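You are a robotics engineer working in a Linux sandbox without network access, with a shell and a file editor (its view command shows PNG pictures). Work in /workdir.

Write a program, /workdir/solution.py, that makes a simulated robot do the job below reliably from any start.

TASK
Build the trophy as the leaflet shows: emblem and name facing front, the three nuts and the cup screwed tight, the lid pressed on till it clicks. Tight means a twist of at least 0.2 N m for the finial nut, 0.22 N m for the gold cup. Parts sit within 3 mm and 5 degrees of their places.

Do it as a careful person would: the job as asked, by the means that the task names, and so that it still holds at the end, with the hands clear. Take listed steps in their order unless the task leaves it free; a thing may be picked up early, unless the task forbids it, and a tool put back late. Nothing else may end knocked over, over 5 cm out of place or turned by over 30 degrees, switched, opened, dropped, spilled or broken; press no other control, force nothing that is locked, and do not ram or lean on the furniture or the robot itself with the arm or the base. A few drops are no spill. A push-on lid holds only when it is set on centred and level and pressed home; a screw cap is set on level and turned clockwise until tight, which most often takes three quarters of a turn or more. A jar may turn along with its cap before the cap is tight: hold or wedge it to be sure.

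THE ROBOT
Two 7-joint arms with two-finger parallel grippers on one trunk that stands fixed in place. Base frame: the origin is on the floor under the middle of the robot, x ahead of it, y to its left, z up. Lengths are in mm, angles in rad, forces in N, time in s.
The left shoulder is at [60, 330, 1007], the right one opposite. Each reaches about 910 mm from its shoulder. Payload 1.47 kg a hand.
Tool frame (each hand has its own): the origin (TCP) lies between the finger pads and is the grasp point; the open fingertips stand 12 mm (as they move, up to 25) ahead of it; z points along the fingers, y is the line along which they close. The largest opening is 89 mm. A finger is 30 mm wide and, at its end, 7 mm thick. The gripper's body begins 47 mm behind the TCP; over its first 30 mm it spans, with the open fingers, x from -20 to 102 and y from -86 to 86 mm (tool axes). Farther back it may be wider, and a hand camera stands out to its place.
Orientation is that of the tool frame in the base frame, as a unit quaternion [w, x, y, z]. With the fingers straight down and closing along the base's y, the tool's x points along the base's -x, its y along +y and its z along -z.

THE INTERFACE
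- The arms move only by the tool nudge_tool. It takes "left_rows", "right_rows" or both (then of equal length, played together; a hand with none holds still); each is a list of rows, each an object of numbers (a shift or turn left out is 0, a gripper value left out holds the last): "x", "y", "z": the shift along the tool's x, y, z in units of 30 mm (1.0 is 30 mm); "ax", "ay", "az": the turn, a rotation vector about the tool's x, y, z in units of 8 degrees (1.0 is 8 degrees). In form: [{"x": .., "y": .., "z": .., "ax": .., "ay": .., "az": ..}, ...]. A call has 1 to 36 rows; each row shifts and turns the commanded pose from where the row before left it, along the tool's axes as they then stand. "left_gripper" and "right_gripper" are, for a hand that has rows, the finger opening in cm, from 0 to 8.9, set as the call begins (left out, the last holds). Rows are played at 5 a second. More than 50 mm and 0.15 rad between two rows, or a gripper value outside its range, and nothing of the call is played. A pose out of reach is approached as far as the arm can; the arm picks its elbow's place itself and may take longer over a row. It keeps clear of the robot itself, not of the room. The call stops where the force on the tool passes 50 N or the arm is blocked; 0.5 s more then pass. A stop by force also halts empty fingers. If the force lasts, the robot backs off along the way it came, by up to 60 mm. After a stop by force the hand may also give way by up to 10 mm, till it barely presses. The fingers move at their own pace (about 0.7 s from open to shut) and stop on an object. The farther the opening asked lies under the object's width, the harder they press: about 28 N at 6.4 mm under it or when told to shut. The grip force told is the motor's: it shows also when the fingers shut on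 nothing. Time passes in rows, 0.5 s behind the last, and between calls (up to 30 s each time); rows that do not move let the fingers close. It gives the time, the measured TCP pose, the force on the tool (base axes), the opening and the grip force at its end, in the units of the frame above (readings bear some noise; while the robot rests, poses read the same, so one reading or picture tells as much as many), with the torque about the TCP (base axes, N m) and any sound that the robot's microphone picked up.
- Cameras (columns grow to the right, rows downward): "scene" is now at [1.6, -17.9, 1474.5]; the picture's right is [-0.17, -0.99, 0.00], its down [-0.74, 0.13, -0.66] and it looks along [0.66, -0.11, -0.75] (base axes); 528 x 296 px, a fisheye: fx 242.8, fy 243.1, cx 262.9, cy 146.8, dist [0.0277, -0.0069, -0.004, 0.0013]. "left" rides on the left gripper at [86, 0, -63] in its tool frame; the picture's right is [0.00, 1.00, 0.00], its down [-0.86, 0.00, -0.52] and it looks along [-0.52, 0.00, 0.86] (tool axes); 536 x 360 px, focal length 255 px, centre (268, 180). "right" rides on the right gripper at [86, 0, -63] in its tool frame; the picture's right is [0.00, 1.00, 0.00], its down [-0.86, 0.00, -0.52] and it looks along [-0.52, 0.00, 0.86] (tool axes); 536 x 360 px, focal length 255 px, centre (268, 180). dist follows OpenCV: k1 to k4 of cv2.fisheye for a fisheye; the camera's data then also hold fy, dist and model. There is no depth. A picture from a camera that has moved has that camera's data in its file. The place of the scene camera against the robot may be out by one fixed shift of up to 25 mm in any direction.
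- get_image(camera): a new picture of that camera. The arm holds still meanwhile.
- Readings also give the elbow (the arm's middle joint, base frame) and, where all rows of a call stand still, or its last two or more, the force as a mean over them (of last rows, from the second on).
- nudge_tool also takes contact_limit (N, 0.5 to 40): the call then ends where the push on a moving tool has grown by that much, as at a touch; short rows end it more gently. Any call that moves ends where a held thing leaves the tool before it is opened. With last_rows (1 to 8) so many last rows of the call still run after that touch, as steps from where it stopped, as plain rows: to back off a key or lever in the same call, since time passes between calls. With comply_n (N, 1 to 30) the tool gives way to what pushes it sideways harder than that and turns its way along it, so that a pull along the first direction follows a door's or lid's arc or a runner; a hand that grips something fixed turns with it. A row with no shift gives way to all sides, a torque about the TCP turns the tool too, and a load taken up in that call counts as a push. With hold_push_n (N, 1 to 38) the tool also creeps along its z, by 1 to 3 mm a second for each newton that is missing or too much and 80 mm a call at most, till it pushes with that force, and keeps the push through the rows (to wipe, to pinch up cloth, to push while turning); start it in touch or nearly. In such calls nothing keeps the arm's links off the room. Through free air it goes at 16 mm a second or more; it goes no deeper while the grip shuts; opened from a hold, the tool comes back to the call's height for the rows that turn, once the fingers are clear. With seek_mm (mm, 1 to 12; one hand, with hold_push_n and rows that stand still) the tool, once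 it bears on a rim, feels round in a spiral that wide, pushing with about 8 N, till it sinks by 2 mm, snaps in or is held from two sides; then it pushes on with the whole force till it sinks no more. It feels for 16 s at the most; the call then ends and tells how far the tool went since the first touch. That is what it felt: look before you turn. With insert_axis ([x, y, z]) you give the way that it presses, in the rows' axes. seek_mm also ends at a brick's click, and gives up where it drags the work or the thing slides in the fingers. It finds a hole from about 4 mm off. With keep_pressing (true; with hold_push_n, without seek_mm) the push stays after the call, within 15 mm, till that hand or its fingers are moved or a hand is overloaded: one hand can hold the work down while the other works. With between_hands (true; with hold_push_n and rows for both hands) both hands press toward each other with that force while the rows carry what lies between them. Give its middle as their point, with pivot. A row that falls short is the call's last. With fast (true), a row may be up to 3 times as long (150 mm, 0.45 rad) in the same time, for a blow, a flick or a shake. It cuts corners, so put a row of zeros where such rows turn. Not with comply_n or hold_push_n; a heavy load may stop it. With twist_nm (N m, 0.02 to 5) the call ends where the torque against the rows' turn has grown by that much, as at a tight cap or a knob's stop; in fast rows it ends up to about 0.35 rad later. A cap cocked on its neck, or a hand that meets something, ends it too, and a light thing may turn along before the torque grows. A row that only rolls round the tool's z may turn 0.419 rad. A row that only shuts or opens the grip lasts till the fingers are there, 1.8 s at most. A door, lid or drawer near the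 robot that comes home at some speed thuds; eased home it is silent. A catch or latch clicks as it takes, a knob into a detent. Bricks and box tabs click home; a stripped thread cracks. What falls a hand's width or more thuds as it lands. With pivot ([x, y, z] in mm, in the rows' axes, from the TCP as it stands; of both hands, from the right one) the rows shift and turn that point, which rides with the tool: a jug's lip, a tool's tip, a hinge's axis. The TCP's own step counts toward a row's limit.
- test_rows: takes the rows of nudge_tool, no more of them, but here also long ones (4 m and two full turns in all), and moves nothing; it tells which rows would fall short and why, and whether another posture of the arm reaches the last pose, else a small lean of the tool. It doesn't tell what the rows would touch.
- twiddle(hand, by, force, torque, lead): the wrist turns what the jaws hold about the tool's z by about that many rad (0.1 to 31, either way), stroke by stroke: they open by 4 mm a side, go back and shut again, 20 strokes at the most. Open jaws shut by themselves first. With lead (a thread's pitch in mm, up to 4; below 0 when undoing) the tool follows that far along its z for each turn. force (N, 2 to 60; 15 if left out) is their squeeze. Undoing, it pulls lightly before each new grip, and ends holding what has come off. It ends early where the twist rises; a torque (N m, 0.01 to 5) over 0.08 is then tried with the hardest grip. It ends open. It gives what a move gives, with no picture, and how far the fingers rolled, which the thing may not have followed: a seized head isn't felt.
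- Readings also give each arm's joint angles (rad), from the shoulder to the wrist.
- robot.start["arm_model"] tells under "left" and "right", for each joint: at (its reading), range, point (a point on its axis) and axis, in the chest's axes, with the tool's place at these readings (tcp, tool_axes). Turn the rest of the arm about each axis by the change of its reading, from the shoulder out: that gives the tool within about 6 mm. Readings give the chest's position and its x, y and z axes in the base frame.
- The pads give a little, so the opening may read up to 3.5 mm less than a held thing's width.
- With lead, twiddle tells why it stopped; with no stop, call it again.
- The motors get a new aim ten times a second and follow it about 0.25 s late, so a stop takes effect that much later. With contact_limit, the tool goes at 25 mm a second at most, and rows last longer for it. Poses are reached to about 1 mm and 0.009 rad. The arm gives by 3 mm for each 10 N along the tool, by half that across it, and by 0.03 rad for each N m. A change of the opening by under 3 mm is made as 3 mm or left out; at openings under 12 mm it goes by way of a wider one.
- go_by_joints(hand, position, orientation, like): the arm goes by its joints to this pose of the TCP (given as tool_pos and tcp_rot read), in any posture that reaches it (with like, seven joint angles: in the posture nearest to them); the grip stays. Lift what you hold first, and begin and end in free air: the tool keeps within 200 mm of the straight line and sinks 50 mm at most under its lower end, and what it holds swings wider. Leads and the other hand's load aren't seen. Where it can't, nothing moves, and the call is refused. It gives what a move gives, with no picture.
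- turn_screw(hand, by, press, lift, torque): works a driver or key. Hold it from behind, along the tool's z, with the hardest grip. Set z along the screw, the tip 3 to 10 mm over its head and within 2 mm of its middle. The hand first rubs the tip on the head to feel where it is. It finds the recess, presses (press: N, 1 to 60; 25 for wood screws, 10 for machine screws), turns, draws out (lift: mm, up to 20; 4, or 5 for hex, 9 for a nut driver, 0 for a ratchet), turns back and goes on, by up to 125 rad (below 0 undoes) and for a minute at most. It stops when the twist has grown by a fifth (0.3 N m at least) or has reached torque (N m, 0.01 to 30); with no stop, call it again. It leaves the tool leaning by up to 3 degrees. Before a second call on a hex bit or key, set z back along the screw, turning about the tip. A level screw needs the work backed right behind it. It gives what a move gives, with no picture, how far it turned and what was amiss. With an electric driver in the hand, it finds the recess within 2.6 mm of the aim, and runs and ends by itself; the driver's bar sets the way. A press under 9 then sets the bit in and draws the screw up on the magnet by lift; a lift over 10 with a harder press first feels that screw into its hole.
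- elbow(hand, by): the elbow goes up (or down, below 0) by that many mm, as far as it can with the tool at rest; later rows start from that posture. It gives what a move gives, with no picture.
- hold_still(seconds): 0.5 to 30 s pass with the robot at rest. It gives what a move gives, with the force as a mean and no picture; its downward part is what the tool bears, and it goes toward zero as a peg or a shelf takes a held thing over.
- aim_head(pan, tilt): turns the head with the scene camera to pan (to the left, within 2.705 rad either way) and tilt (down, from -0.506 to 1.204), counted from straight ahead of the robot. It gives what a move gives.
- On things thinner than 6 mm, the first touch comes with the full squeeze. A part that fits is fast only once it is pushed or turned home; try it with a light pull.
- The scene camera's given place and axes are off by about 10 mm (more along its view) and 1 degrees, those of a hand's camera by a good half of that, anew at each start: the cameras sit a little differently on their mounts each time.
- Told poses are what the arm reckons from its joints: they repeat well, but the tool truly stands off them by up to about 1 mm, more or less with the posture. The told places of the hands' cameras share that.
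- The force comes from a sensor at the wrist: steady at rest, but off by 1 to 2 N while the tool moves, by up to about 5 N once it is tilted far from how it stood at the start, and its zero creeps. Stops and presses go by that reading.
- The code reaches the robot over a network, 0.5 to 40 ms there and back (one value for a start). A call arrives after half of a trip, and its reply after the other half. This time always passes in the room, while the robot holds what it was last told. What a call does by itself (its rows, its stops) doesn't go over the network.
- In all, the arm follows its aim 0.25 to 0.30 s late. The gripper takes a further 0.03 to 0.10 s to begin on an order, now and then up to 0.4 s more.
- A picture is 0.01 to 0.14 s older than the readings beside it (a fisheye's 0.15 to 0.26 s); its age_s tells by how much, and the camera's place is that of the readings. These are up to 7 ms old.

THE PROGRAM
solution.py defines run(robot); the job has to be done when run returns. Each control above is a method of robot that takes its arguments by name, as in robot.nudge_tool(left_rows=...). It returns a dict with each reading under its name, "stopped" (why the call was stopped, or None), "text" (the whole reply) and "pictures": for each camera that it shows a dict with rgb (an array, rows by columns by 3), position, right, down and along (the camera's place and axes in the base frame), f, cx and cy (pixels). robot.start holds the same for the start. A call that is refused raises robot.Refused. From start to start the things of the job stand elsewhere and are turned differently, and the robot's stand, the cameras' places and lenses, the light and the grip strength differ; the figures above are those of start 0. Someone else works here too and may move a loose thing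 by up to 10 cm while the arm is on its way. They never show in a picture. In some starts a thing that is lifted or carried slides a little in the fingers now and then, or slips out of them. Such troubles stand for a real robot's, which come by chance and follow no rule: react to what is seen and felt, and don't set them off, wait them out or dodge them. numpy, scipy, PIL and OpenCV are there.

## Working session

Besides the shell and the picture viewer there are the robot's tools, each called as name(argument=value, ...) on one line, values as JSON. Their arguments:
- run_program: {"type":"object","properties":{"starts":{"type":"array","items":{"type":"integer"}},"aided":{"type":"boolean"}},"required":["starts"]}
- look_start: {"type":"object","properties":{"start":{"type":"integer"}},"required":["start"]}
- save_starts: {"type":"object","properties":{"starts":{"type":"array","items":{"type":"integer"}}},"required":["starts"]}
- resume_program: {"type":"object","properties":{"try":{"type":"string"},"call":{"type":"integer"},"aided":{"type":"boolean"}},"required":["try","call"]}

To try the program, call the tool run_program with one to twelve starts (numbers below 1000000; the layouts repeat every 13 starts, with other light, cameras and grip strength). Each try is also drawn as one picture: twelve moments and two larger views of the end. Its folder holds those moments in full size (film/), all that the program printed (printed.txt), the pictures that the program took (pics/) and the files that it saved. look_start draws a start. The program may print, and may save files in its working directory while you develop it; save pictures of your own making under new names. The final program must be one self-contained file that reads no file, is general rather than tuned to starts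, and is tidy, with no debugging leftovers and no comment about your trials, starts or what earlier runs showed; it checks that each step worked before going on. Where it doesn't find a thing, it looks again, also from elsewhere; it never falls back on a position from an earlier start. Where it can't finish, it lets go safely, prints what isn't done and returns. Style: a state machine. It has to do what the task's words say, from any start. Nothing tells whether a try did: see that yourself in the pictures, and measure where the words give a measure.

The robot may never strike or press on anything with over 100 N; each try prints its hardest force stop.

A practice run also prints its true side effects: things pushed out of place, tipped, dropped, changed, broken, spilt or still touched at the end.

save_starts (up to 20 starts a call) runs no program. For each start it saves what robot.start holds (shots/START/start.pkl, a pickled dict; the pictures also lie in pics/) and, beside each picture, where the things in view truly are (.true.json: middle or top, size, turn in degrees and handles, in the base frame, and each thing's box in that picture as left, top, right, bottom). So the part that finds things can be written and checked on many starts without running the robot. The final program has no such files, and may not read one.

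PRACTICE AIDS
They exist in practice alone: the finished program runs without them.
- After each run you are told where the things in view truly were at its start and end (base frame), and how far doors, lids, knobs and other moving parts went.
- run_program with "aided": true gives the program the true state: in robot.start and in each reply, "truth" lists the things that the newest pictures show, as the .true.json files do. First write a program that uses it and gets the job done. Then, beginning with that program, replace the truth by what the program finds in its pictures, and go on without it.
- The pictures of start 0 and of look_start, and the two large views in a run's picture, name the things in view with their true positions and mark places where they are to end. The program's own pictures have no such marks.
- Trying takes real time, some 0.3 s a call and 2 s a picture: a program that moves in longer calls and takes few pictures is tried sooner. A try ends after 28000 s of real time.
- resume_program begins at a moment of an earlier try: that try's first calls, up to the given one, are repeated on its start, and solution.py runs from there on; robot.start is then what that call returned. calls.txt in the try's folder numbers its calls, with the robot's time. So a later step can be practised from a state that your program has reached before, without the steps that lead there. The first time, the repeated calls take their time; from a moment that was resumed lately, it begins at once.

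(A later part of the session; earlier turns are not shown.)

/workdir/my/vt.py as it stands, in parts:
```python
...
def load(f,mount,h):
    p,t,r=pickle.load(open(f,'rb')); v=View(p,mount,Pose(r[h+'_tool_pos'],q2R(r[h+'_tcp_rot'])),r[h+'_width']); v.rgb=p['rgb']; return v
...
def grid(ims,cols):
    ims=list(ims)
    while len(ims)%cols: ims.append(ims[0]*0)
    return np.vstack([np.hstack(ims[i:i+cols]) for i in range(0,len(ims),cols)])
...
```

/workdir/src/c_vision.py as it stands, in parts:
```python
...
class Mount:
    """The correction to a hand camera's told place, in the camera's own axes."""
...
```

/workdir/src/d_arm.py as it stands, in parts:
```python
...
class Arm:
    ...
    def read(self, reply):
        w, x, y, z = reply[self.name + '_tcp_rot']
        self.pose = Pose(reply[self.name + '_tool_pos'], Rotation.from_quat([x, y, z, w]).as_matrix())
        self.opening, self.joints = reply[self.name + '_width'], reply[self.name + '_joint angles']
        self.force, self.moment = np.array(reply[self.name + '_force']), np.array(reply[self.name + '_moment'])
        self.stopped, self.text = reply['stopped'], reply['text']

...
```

```bash
cd /workdir; d=$(ls -d runs/* | tail -1); echo $d; cut -c1-170 $d/log.txt | sed 's/nudge r //' | grep -v picture
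```

```text
runs/022_start0
285 rows=3 gripper=8.9 -> [639.5, -70.0, 990.0] F [0.3, 0.1, -0.4] Mz -0.01 w 88.5 j6 0.843 t 472.2  | 
base [(1.0, 26)] [637.24 -52.35 740.  ] 0.68 deck [(0.7663551401869159, 214)] [635.48 -51.79 863.  ] -1.69
287 rows=7 gripper=8.9 -> [619.6, -99.7, 990.1] F [-0.1, 0.2, -0.4] Mz -0.03 w 88.5 j6 0.995 t 474.3  | 
base [(1.0, 1)] [636.81 -52.42 740.  ] 0.62 deck [(0.9184549356223176, 233)] [635.27 -51.6  863.  ] -1.77
289 rows=14 gripper=8.9 -> [659.0, -129.8, 985.3] F [-0.3, 0.7, -0.5] Mz -0.03 w 88.5 j6 1.166 t 477.7  | 
base [(0.9340659340659341, 91)] [636.55 -52.33 740.  ] 0.51 deck [(0.7461928934010152, 197)] [634.91 -51.74 863.  ] 4.72
291 rows=9 gripper=8.9 -> [619.2, -129.6, 983.8] F [-0.1, 0.2, 0.0] Mz -0.02 w 88.5 j6 1.299 t 480.3  | 
base [(0.8898305084745762, 118)] [635.86 -53.21 740.  ] 0.63 deck [(0.5778894472361809, 199)] [634.66 -51.66 863.  ] 2.01
293 rows=4 gripper=8.9 -> [590.4, -110.8, 985.8] F [0.0, 0.0, -0.3] Mz -0.03 w 88.5 j6 1.265 t 481.7  | 
base [(0.8848484848484849, 165)] [635.63 -53.4  740.  ] 0.67 deck [(0.7230046948356808, 213)] [634.65 -51.7  863.  ] -0.16
295 rows=31 gripper=8.9 -> [600.2, -39.7, 985.1] F [-0.2, 0.1, -0.9] Mz -0.02 w 88.5 j6 1.333 t 488.6  | 
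base [(0.9568345323741008, 139)] [635.69 -51.89 740.  ] 0.65 deck [(0.7955555555555556, 225)] [634.86 -51.5  863.  ] 2.12
297 rows=14 gripper=8.9 -> [700.1, -60.0, 984.7] F [0.1, 0.2, -0.6] Mz -0.02 w 88.5 j6 1.054 t 492.0  | 
base [(0.9705882352941176, 68)] [634.26 -52.95 740.  ] 0.7 deck [(0.7653061224489796, 196)] [635.5  -51.88 863.  ] -2.45
299 rows=7 gripper=8.9 -> [560.0, -199.4, 949.6] F [0.0, 0.5, -0.3] Mz -0.03 w 88.5 j6 0.735 t 494.3  | 
base [(0.9908256880733946, 109)] [636.4  -52.28 740.  ] 0.55 deck [(0.0, 0)] [636.36 -52.03 863.  ] 0.63
301 rows=4 -> [559.8, -299.4, 950.3] F [-0.2, 0.3, -0.2] Mz -0.04 w 88.5 j6 0.846 t 495.7  | 
302 rows=15 gripper=4.8 -> [599.7, -440.2, 822.9] F [0.4, 0.0, -0.5] Mz -0.02 w 48.3 j6 0.827 t 499.6  | 
relook nut [(0.9402985074626866, 67)] [ 0.44 -0.23  0.  ] 0.0
304 rows=4 -> [600.0, -440.2, 775.8] F [0.1, -0.1, -0.3] Mz -0.03 w 48.3 j6 0.724 t 501.2  | 
305 rows=2 contact_limit=6 -> [599.8, -440.2, 767.9] F [-0.2, -0.2, -0.6] Mz -0.04 w 48.3 j6 0.709 t 502.2  | 
306 rows=1 gripper=1.8 -> [599.8, -440.3, 767.8] F [0.3, -0.3, -0.3] Mz -0.03 w 25.8 j6 0.709 t 503.6  | 
307 rows=3 -> [600.1, -439.9, 807.9] F [0.1, -0.1, -0.9] Mz -0.03 w 25.8 j6 0.794 t 504.8  | 
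in hand nut [(0.9615384615384616, 52)] [-0.49  0.48  0.03] [-0.  -0.3  0. ] [ 0.21  0.36 27.82]
309 rows=19 -> [694.0, -51.8, 919.9] F [-0.1, -0.2, -0.9] Mz -0.02 w 25.8 j6 1.414 t 509.3  | 
[0.387, 0.923, 0.058, 0.803, -0.045, 1.414, -1.314] 2.2696039628877998
310 rows=1 -> [694.0, -52.2, 919.9] F [-0.2, -0.3, -0.9] Mz -0.02 w 25.8 j6 1.414 t 510.1  | 
311 rows=1 -> [695.2, -48.7, 912.7] F [0.0, 0.1, -0.4] Mz -0.02 w 25.8 j6 1.403 t 510.8  | 
312 rows=1 -> [693.4, -47.9, 911.9] F [-0.1, 0.0, -0.9] Mz -0.02 w 25.8 j6 1.396 t 511.6  | 
TRY (0, 3.5) miss [-0.34  0.31  0.08] [-0.1  0.  -0.9]
313 rows=9 contact_limit=4 -> [693.6, -47.8, 909.2] F [-0.3, 0.1, 0.3] Mz -0.02 w 25.8 j6 1.389 t 513.5 stopped in row 7 (right hand): the force on the tool chang
ends [-0.14  3.87  0.38]
314 rows=1 -> [693.7, -47.8, 909.2] F [0.1, -0.1, 1.5] Mz -0.03 w 25.8 j6 1.388 t 514.2  | 
315 rows=2 -> [694.0, -48.3, 909.2] F [0.9, -0.6, 2.8] Mz -0.01 w 25.8 j6 1.384 t 515.1  | 
at [0.47 3.1  0.38]
316 rows=1 -> [693.1, -48.5, 912.9] F [-0.2, -0.1, -0.7] Mz -0.02 w 25.8 j6 1.398 t 515.9  | 
pull False [-0.58  2.95  4.08]
317 rows=1 -> [693.3, -48.5, 909.5] F [-0.2, 0.0, -0.8] Mz -0.02 w 25.8 j6 1.388 t 516.6  | 
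318 rows=1 -> [693.3, -48.3, 909.3] F [-0.3, -0.2, 1.0] Mz -0.02 w 25.8 j6 1.386 t 517.4  | 
319 rows=3 -> [694.2, -48.4, 909.2] F [1.4, 0.6, 2.0] Mz -0.01 w 25.8 j6 1.395 t 518.5  | 
at [0.38 2.53 0.38]
320 rows=1 -> [693.5, -48.5, 912.2] F [0.0, 0.1, -0.3] Mz -0.04 w 25.8 j6 1.407 t 519.3  | 
pull False [-0.37  2.44  3.38]
321 rows=1 -> [693.6, -48.3, 909.0] F [-0.2, 0.1, -0.2] Mz -0.03 w 25.8 j6 1.398 t 520.0  | 
322 rows=1 -> [693.4, -48.2, 915.8] F [-0.2, -0.1, -0.7] Mz -0.03 w 25.8 j6 1.419 t 520.8  | 
free? [-0.2 -0.1 -0.7] [-0.47  2.74  6.98]
in hand nut [(0.803921568627451, 51)] [ 0.61 -0.67  0.  ] [-0. -0. -0.] [ 0.83 -0.31 27.83]
324 rows=2 -> [693.6, -48.4, 915.7] F [0.0, -0.2, -1.0] Mz -0.02 w 25.8 j6 1.398 t 521.8  | 
325 rows=1 -> [691.1, -52.6, 912.0] F [0.2, -0.2, -0.7] Mz -0.02 w 25.8 j6 1.375 t 522.5  | 
TRY (-2.5, 0) miss [ 0.17 -0.56  0.18] [ 0.2 -0.2 -0.7]
326 rows=9 contact_limit=4 -> [691.8, -52.8, 907.7] F [1.9, 0.2, -1.0] Mz -0.03 w 25.8 j6 1.365 t 524.0 stopped in row 5 (right hand): the force on the tool chang
ends [-1.63 -0.73 -1.12]
327 rows=1 -> [691.8, -52.8, 907.6] F [2.9, 0.2, -0.1] Mz -0.03 w 25.8 j6 1.361 t 524.8  | 
328 rows=2 -> [691.3, -51.2, 907.7] F [1.4, 1.8, 0.6] Mz 0.01 w 25.8 j6 1.368 t 525.7  | 
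at [-1.75  0.29 -1.12]
329 rows=1 -> [691.3, -51.2, 907.7] F [3.4, 2.5, -5.5] Mz 0.0 w 25.8 j6 1.372 t 526.4  | 
pull True [-1.81  0.23 -1.12]
330 rows=1 -> [691.3, -51.2, 907.7] F [2.8, 2.4, -2.8] Mz 0.01 w 25.8 j6 1.37 t 527.2  | 
331 rows=3 -> [690.9, -52.5, 911.1] F [-0.1, -0.2, -0.3] Mz -0.03 w 25.8 j6 1.37 t 528.4  | 
332 rows=1 -> [690.9, -52.3, 917.3] F [0.0, 0.0, -0.5] Mz -0.02 w 25.8 j6 1.393 t 529.3  | 
free? [ 0.   0.  -0.5] [-2.96 -0.01  8.48]
in hand nut [(1.0, 50)] [-0.06  0.35 -0.01] [-0.  0.  0.] [ 0.76  0.04 27.82]
334 rows=5 -> [691.0, -52.4, 917.5] F [-0.1, 0.0, -0.5] Mz -0.03 w 25.8 j6 1.421 t 530.9  | 
335 rows=1 -> [694.0, -53.0, 911.8] F [0.0, 0.2, -0.7] Mz -0.03 w 25.8 j6 1.415 t 531.7  | 
336 rows=1 -> [695.0, -53.3, 911.7] F [-0.2, -0.3, -1.1] Mz -0.02 w 25.8 j6 1.421 t 532.4  | 
TRY (0, -1.6) miss [ 0.13 -0.03 -0.12] [-0.2 -0.3 -1.1]
337 rows=9 contact_limit=4 -> [695.2, -52.4, 907.9] F [0.2, 0.1, -0.9] Mz -0.01 w 25.8 j6 1.41 t 534.1 stopped in row 6 (right hand): the force on the tool change
ends [ 0.22 -0.73 -0.91]
338 rows=1 -> [695.1, -52.5, 908.0] F [3.6, 2.2, -0.5] Mz -0.02 w 25.8 j6 1.401 t 534.9  | 
339 rows=2 -> [694.4, -53.5, 907.5] F [-2.5, -2.0, 2.4] Mz -0.03 w 25.8 j6 1.374 t 536.0  | 
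at [ 0.02 -1.24 -1.31]
340 rows=1 -> [694.4, -53.5, 907.6] F [-1.2, -2.4, -6.4] Mz -0.04 w 25.8 j6 1.381 t 536.7  | 
pull True [-0.01 -1.29 -1.21]
341 rows=1 -> [694.4, -53.5, 907.6] F [-1.9, -2.7, -4.2] Mz -0.04 w 25.8 j6 1.381 t 537.5  | 
342 rows=3 -> [694.8, -53.1, 910.6] F [-0.3, 0.1, -1.0] Mz -0.03 w 25.8 j6 1.422 t 538.6  | 
343 rows=1 -> [694.4, -52.8, 917.3] F [-0.1, 0.1, -1.2] Mz -0.03 w 25.8 j6 1.442 t 539.4  | 
free? [-0.1  0.1 -1.2] [-0.58 -1.38  8.49]
in hand nut [(0.9615384615384616, 52)] [ 0.42 -0.04  0.02] [ 0.  -0.3 -0. ] [ 1.18 -0.   27.84]
345 rows=7 -> [695.0, -53.6, 918.2] F [-0.4, -0.1, -0.8] Mz -0.01 w 25.8 j6 1.688 t 541.3  | right hand out of reach, approached as far as the arm can: row 2 (row
346 rows=17 -> [694.3, -53.4, 918.0] F [-0.1, 0.0, -1.0] Mz -0.02 w 25.8 j6 1.798 t 542.2  | right hand out of reach, approached as far as the arm can: row 1 (row
```

```bash
cd /workdir; grep -A2 -B3 seek runs/012_start0/log.txt | cut -c1-520 | head -24; cat > my/t6.py <<'E'
exec(open('/workdir/my/vt.py').read().split("if __name__")[0])
ims=[]
for s in (0,1,2,3,4,5,6,8,9,11):
    v=load(f'/workdir/runs/010_start{s}/l04.pkl',Mount(),'left'); ims.append(v.rgb[:200,:,::-1])
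cv2.imwrite('/workdir/my/v.png',grid(ims,3))
E
python3 my/t6.py; ls runs/*/ | grep -i leaf; ls runs/00[2-9]*/ | head -60 | tr '\n' ' '
```

```text
miss [ 0.31  0.3  -0.07]
158 nudge l rows=6 contact_limit=5 -> [607.0, -2.2, 907.3] F [0.3, 0.5, 0.0] Mz -0.01 w 35.7 j6 0.82 t 261.6 stopped in row 6 (left hand): the force on the tool changed by as much as was asked; the commanded pose now lies on the row's line, as far along as the tool got | stopped in row 6 (left hand): the force on the tool changed by as much as was asked; the commanded pose now lies on the row's line, as far along as the tool got
HIT at 109.52300575837012
159 nudge l rows=1 hold_push_n=8 seek_mm=4 insert_axis=[-0.23, 0.01, 0.97] -> [603.7, -1.6, 834.1] F [-1.8, 0.7, 0.5] Mz 0.02 w 35.7 j6 0.634 t 273.5 stopped in row 1 (left hand): it sank and bears again, or is held from two sides; the commanded pose is now the measured one | the left tool went since the first touch: [-3.0, 0.4, -0.4] stopped in row 1 (left hand): it sank and bears again, or is held from two sides; the commanded pose is now the measured one
ends [-2.22  1.15 36.35]
160 nudge l rows=1 gripper=4.57 -> [605.5, -1.9, 834.6] F [-0.1, 0.4, 0.7] Mz -0.01 w 45.6 j6 0.637 t 274.4  | 
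--
miss [ 0.15 -0.34  0.02]
212 nudge l rows=6 contact_limit=5 -> [603.7, -0.4, 951.9] F [0.4, 0.0, -0.1] Mz 0.01 w 26.2 j6 0.73 t 352.0 stopped in row 6 (left hand): the force on the tool changed by as much as was asked; the commanded pose now lies on the row's line, as far along as the tool got | stopped in row 6 (left hand): the force on the tool changed by as much as was asked; the commanded pose now lies on the row's line, as far along as the tool got
HIT at 98.021749119466
213 nudge l rows=1 hold_push_n=8 seek_mm=4 insert_axis=[-0.33, 0.0, 0.94] -> [602.6, -0.4, 872.3] F [-2.8, 1.4, 0.4] Mz 0.0 w 26.2 j6 0.546 t 364.6  | 
214 nudge l rows=8 contact_limit=8 -> [603.1, -0.4, 854.0] F [-0.4, 0.1, -0.3] Mz 0.01 w 26.2 j6 0.508 t 367.1 stopped in row 8 (left hand): the force on the tool changed by as much as was asked; the commanded pose now lies on the row's line, as far along as the tool got | stopped in row 8 (left hand): the force on the tool changed by as much as was asked; the commanded pose now lies on the row's line, as far along as the tool got
ends [-0.57  0.7   0.11]
--
miss [ 0.32  0.29 -0.59]
227 nudge l rows=6 contact_limit=5 -> [691.6, -50.8, 907.3] F [-0.1, 0.3, -0.2] Mz 0.02 w 36.1 j6 1.044 t 384.7 stopped in row 6 (left hand): the force on the tool changed by as much as was asked; the commanded pose now lies on the row's line, as far along as the tool got | stopped in row 6 (left hand): the force on the tool changed by as much as was asked; the commanded pose now lies on the row's line, as far along as the tool got
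HIT at 28.108114128400416
228 nudge l rows=1 hold_push_n=8 seek_mm=4 insert_axis=[-0.24, -0.0, 0.97] -> [691.4, -50.5, 879.3] F [0.4, 0.1, 0.2] Mz 0.0 w 36.1 j6 0.962 t 389.1 stopped in row 1 (left hand): it sank and bears again, or is held from two sides; the commanded pose is now the measured one | the left tool went since the first touch: [-0.5, 0.1, -17.2] stopped in row 1 (left hand): it sank and bears again, or is held from two sides; the commanded pose is now the measured one
229 nudge l rows=2 contact_limit=8 -> [691.4, -50.5, 879.3] F [-1.4, 1.2, 3.6] Mz 0.01 w 36.1 j6 0.96 t 390.1  | 
ends [0.   0.75 0.14]
--
miss [ 0.23  0.55 -0.69]
257 nudge l rows=6 contact_limit=5 -> [606.1, -1.8, 909.0] F [0.0, 0.1, -0.3] Mz 0.01 w 35.3 j6 0.805 t 431.7 stopped in row 6 (left hand): the force on the tool changed by as much as was asked; the commanded pose now lies on the row's line, as far along as the tool got | stopped in row 6 (left hand): the force on the tool changed by as much as was asked; the commanded pose now lies on the row's line, as far along as the tool got
HIT at 28.808668851580478
runs/002_start1/: pics  runs/003_start0/: a0.pkl a1.pkl a2.pkl a3.pkl a4.pkl calls.txt film film.png pics printed.txt solution.py  runs/004_start0/: calls.txt film film.png l0.pkl l1.pkl l2.pkl l3.pkl l4.pkl lx.pkl pics printed.txt r0.pkl r1.pkl r2.pkl r3.pkl r4.pkl r5.pkl s.pkl solution.py  runs/005_start0/: calls.txt film film.png pics printed.txt r0.pkl r1.pkl r2.pkl s.pkl solution.py  runs/006_start0/: calls.txt film film.png pics printed.txt solution.py  runs/007_start0/: calls.txt film 
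```

View /workdir/my/v.png

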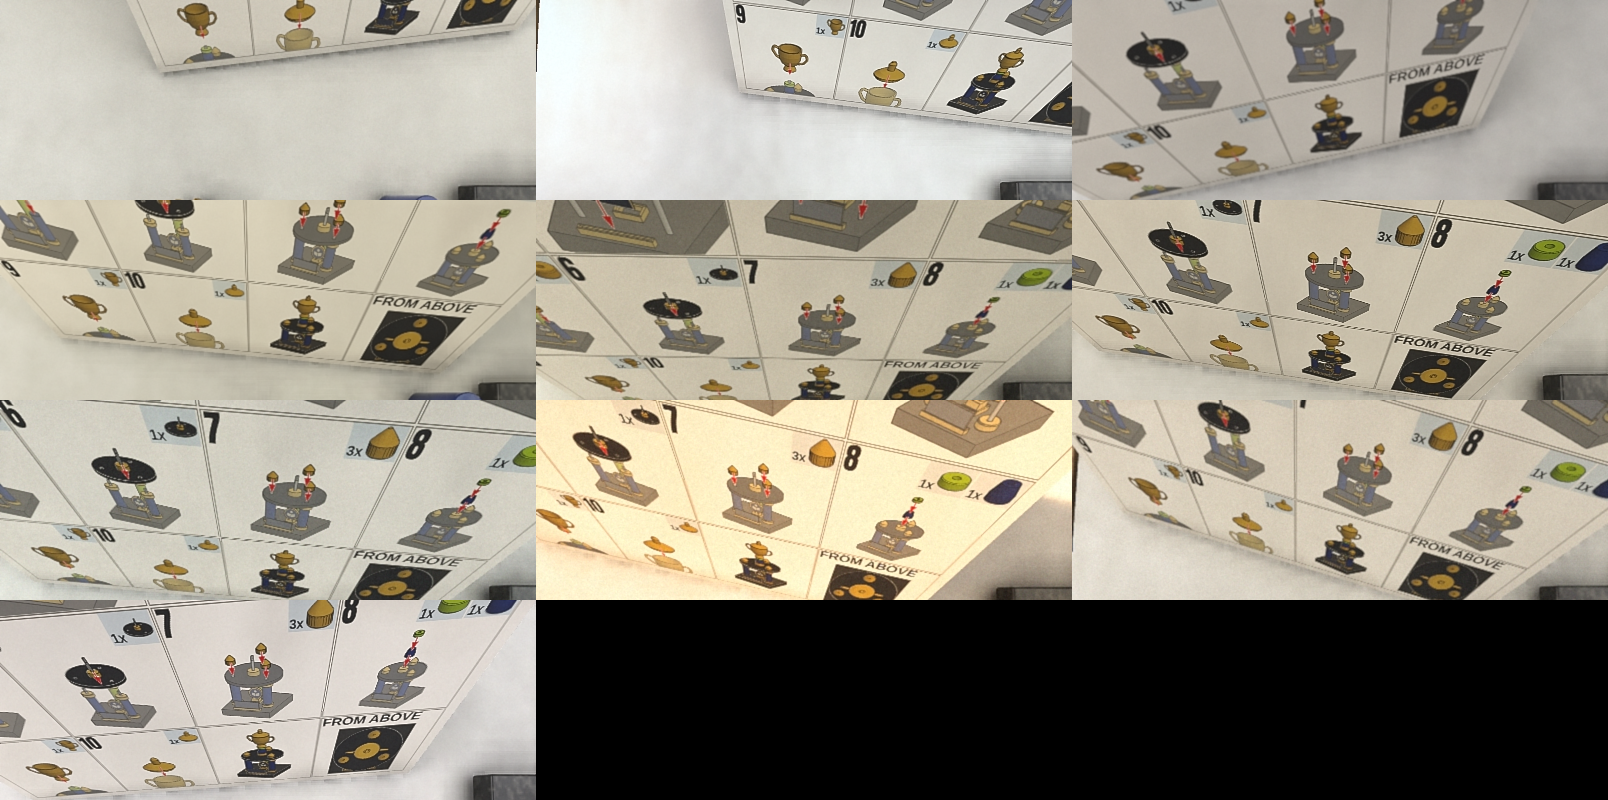

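```bash
cd /workdir && ls -la . src my && cat src/a_geom.py src/b_parts.py
```

```text
.:
total 72
drwxr-xr-x  8 agent agent  4096 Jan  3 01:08 .
drwxr-xr-x 22 root  root   4096 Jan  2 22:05 ..
drwxr-xr-x  2 agent agent  4096 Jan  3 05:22 my
drwxr-xr-x  2 agent agent  4096 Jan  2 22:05 pics
drwxr-xr-x 32 agent agent  4096 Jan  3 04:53 runs
drwxr-xr-x 15 agent agent  4096 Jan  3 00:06 shots
-rw-r--r--  1 agent agent 39370 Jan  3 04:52 solution.py
drwxr-xr-x  2 agent agent  4096 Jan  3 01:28 src
drwxr-xr-x  3 agent agent  4096 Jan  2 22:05 start0

my:
total 6788
drwxr-xr-x 2 agent agent    4096 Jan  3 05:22 .
drwxr-xr-x 8 agent agent    4096 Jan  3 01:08 ..
-rwxr-xr-x 1 agent agent     176 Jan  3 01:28 build.sh
-rw-r--r-- 1 agent agent     286 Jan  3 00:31 cal0.pkl
-rw-r--r-- 1 agent agent    3574 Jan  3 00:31 calib0.py
-rw-r--r-- 1 agent agent   12938 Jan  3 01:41 cals.pkl
-rw-r--r-- 1 agent agent    1602 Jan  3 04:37 dev.py
-rw-r--r-- 1 agent agent    4458 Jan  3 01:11 dims.pkl
-rw-r--r-- 1 agent agent    3857 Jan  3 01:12 dims.py
-rw-r--r-- 1 agent agent    3912 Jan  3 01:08 dims2.py
-rw-r--r-- 1 agent agent    1183 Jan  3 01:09 dims3.py
-rw-r--r-- 1 agent agent    1933 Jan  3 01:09 dims4.py
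-rw-r--r-- 1 agent agent    1549 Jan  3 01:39 fing.py
-rw-r--r-- 1 agent agent    1827 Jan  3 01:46 fing2.py
-rw-r--r-- 1 agent agent     585 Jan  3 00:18 geo.py
-rw-r--r-- 1 agent agent    2530 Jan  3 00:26 lib0.py
-rw-r--r-- 1 agent agent    2115 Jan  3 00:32 meas.py
-rw-r--r-- 1 agent agent     574 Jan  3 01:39 pv.py
-rw-r--r-- 1 agent agent 2950333 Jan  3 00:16 scenes.png
-rw-r--r-- 1 agent agent    1094 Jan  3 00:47 seg.py
-rw-r--r-- 1 agent agent     536 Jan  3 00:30 show.py
-rw-r--r-- 1 agent agent     898 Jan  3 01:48 t1.py
-rw-r--r-- 1 agent agent     613 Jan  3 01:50 t2.py
-rw-r--r-- 1 agent agent    1096 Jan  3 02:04 t3.py
-rw-r--r-- 1 agent agent     481 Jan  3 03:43 t4.py
-rw-r--r-- 1 agent agent     960 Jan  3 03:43 t5.py
-rw-r--r-- 1 agent agent     245 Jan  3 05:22 t6.py
-rw-r--r-- 1 agent agent 1658911 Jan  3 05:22 v.png
-rw-r--r-- 1 agent agent 2166485 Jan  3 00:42 v2.png
-rw-r--r-- 1 agent agent    1953 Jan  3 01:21 vs.py
-rw-r--r-- 1 agent agent    1914 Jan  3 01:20 vt.py
-rw-r--r-- 1 agent agent    3702 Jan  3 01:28 x1.py
-rw-r--r-- 1 agent agent    3998 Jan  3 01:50 x2.py
-rw-r--r-- 1 agent agent    2838 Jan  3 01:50 x3.py
-rw-r--r-- 1 agent agent     987 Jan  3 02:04 x4.py
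-rw-r--r-- 1 agent agent    1337 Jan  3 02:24 x5.py
-rw-r--r-- 1 agent agent     901 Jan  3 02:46 x6.py
-rw-r--r-- 1 agent agent    2978 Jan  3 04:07 x7.py
-rw-r--r-- 1 agent agent    1253 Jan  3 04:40 x8.py
-rw-r--r-- 1 agent agent    2399 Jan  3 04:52 x9.py

src:
total 44
drwxr-xr-x 2 agent agent  4096 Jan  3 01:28 .
drwxr-xr-x 8 agent agent  4096 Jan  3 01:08 ..
-rw-r--r-- 1 agent agent  2604 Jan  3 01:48 a_geom.py
-rw-r--r-- 1 agent agent  3925 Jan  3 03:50 b_parts.py
-rw-r--r-- 1 agent agent 17774 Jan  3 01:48 c_vision.py
-rw-r--r-- 1 agent agent  7068 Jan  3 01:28 d_arm.py
import functools
import itertools
import math

import cv2
import numpy as np
from scipy import ndimage
from scipy.optimize import least_squares
from scipy.spatial import ConvexHull, cKDTree
from scipy.spatial.transform import Rotation

X, Y, Z = np.eye(3)


# ---------------------------------------------------------------- geometry

def turn(axis, degrees):
    return Rotation.from_rotvec(np.radians(degrees) * np.asarray(axis, float)).as_matrix()


def rotvec(R):
    return Rotation.from_matrix(R).as_rotvec()


def wrap(degrees, period=360):
    return (degrees + period / 2) % period - period / 2


def bearing(v):
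    return math.degrees(math.atan2(v[1], v[0]))


def flat(v):
    return math.hypot(v[0], v[1])


class Pose:
    """A rigid frame: origin p (mm) and axes R. Calling it maps local points outward."""

    def __init__(self, p=(0, 0, 0), R=np.eye(3)):
        self.p, self.R = np.array(p, float), np.array(R, float)

    def __call__(self, points):
        return np.asarray(points, float) @ self.R.T + self.p

    def __matmul__(self, other):
        return Pose(self(other.p), self.R @ other.R)

    @property
    def inverse(self):
        return Pose(-self.p @ self.R, self.R.T)

    @property
    def yaw(self):
        return bearing(self.R[:, 0])

    @property
    def lean(self):
        return math.degrees(math.acos(np.clip(self.R[2, 2], -1, 1)))

    def shifted(self, by):
        return Pose(self.p + by, self.R)

    def twisted(self, shift, spin, about):
        """Moved by a shift and a rotation vector about a point."""
        Q = Rotation.from_rotvec(spin).as_matrix()
        return Pose(about + Q @ (self.p - about) + shift, Q @ self.R)


def upright(p, yaw=0):
    return Pose(p, turn(Z, yaw))


def lathe(*profile, at=(0, 0, 0), sides=40):
    """Points of a solid of revolution, from (radius, height) pairs."""
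    a = np.linspace(0, 2 * np.pi, sides, endpoint=False)
    return np.vstack([np.c_[r * np.cos(a), r * np.sin(a), np.full(sides, float(z))] for r, z in profile]) + at


def box(xs, ys, zs):
    return np.array(list(itertools.product(xs, ys, zs)), float)


def skin(points, spacing=4):
    """Points spread over the surface of the points' convex hull."""
    spread = [points]
    for corners in points[ConvexHull(points).simplices]:
        n = math.ceil(np.linalg.norm(corners - np.roll(corners, 1, 0), axis=1).max() / spacing)
        i, j = np.triu_indices(n + 1)
        spread.append(np.c_[i, j - i, n - j] @ corners / n)
    spread = np.vstack(spread)
    return spread[np.unique(np.round(spread / spacing), axis=0, return_index=True)[1]]


# ---------------------------------------------------------------- the parts

class Shape:
    """A kind of thing: convex solids and flat holes, each with its tint.

    Its origin is the middle of its underside; x points to the rear of the trophy.
    The first `marks` solids make the blob of colour by which it is found.
    `period` is the turn (degrees) after which it looks the same, 0 if it is round.
    """

    def __init__(self, name, solids, holes=(), period=0, marks=None):
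        self.name, self.solids, self.holes, self.period = name, list(solids), list(holes), period
        self.marks = [points for _, points in self.solids[:marks]]
        self.tint = self.solids[0][0]
        self.points = np.vstack([points for _, points in self.solids])
        self.height = self.points[:, 2].max()
        self.radius = np.hypot(*self.points[:, :2].T).max()

    def skin(self):
        return np.vstack([skin(points) for _, points in self.solids])


def tube(name, tint, *profile):
    height = profile[-1][1]
    return Shape(name, [(tint, lathe(*profile))], [('dark', lathe((4.7, height))), ('dark', lathe((4.7, 0)))])


SLAB_TOP, ROD_TOP, SLOT_X = 29, 141, -74.3
RODS = [turn(Z, a) @ (58 * X) for a in (0, -120, 120)]  # rear, right, left

BASE = Shape('base', [('gold', box((-16.5, 16.5), (-16.5, 16.5), (SLAB_TOP, 36.5))),
                      ('gold', box((SLOT_X - 7.8, SLOT_X + 7.8), (-45.7, 45.7), (SLAB_TOP, 36.5))),
                      ('dark', box((-88, 82), (-80.6, 80.6), (3, SLAB_TOP)))]
             + [(None, lathe((4, SLAB_TOP), (4, ROD_TOP), at=rod, sides=12)) for rod in RODS], period=360, marks=1)
DECK = Shape('deck', [('gold', lathe((17.4, 9.5), (17.4, 24.5))), ('dark', lathe((79.6, 0), (79.6, 9.5), sides=72)),
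                      (None, lathe((4, 24.5), (4, 68), sides=12))],
             [('dark', lathe((5.3, 9.5), at=rod)) for rod in RODS], period=120, marks=1)
RING = tube('ring', 'gold', (17.9, 0), (17.9, 11.7))
BLUE_COLUMN = tube('blue column', 'blue', (13.5, 0), (13.5, 69.8))
GREEN_COLUMN = tube('green column', 'green', (13.5, 0), (13.5, 69.8))
STEM = tube('stem', 'blue', (15.4, 0), (15.4, 5), (11.6, 25.8))
COLLAR = tube('collar', 'green', (15.2, 0), (15.2, 9.7))
NUT = Shape('nut', [('gold', lathe((13.1, 0), (13.1, 12.2), (2, 26)))])
LID = Shape('lid', [('gold', lathe((30.2, 4.8), (30.2, 8), (10, 18))), ('gold', lathe((7.3, 18), (7.3, 32), (4, 37))),
                    ('gold', lathe((26, 0), (26, 4.8)))])
HANDLE = (25, 25), (40, 31), (52, 47), (52, 54), (47, 62.5), (30, 60)
CUP = Shape('cup', [('gold', lathe((14, 15), (26, 32), (29, 44), (30.5, 66))), ('gold', lathe((16, 0), (11, 15)))]
            + [('gold', np.array([(x, s * r, z) for x in (-2.5, 2.5) for r, z in HANDLE])) for s in (1, -1)], period=180)
MEDALLION = Shape('medallion', [('gold', lathe((21, -4.5), (21, 4.5))[:, [2, 0, 1]] + 35.7 * Z),
                                ('gold', box((-11, 11), (-11, 11), (0, 15)))], period=180)
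PLATE = Shape('name plate', [('gold', box((-2, 2), (-40, 40), (0, 34)))], period=180)
HOLDER = Shape('plate holder', [('gold', box((-19, 19), (-51, 51), (0, 6))), ('gold', box((-7, 7), (-45, 45), (6, 15)))],
               period=180)
FULL_HOLDER = Shape('name plate in its holder', HOLDER.solids + [('gold', PLATE.points + 6 * Z)], period=180)

KIT = {BASE: 1, FULL_HOLDER: 1, MEDALLION: 1, RING: 6, GREEN_COLUMN: 1, BLUE_COLUMN: 2, DECK: 1, NUT: 3,
       STEM: 1, COLLAR: 1, CUP: 1, LID: 1}
LANDMARKS = RING, GREEN_COLUMN, BLUE_COLUMN, NUT, STEM, COLLAR, LID


class Thing:
    def __init__(self, shape, pose):
        self.shape, self.pose = shape, pose

    @property
    def middle(self):
        return self.pose(Z * self.shape.height / 2)

    @property
    def skin(self):
        return self.pose(self.shape.skin)

    @property
    def solids(self):
        return [self.pose(points) for _, points in self.shape.solids]
```

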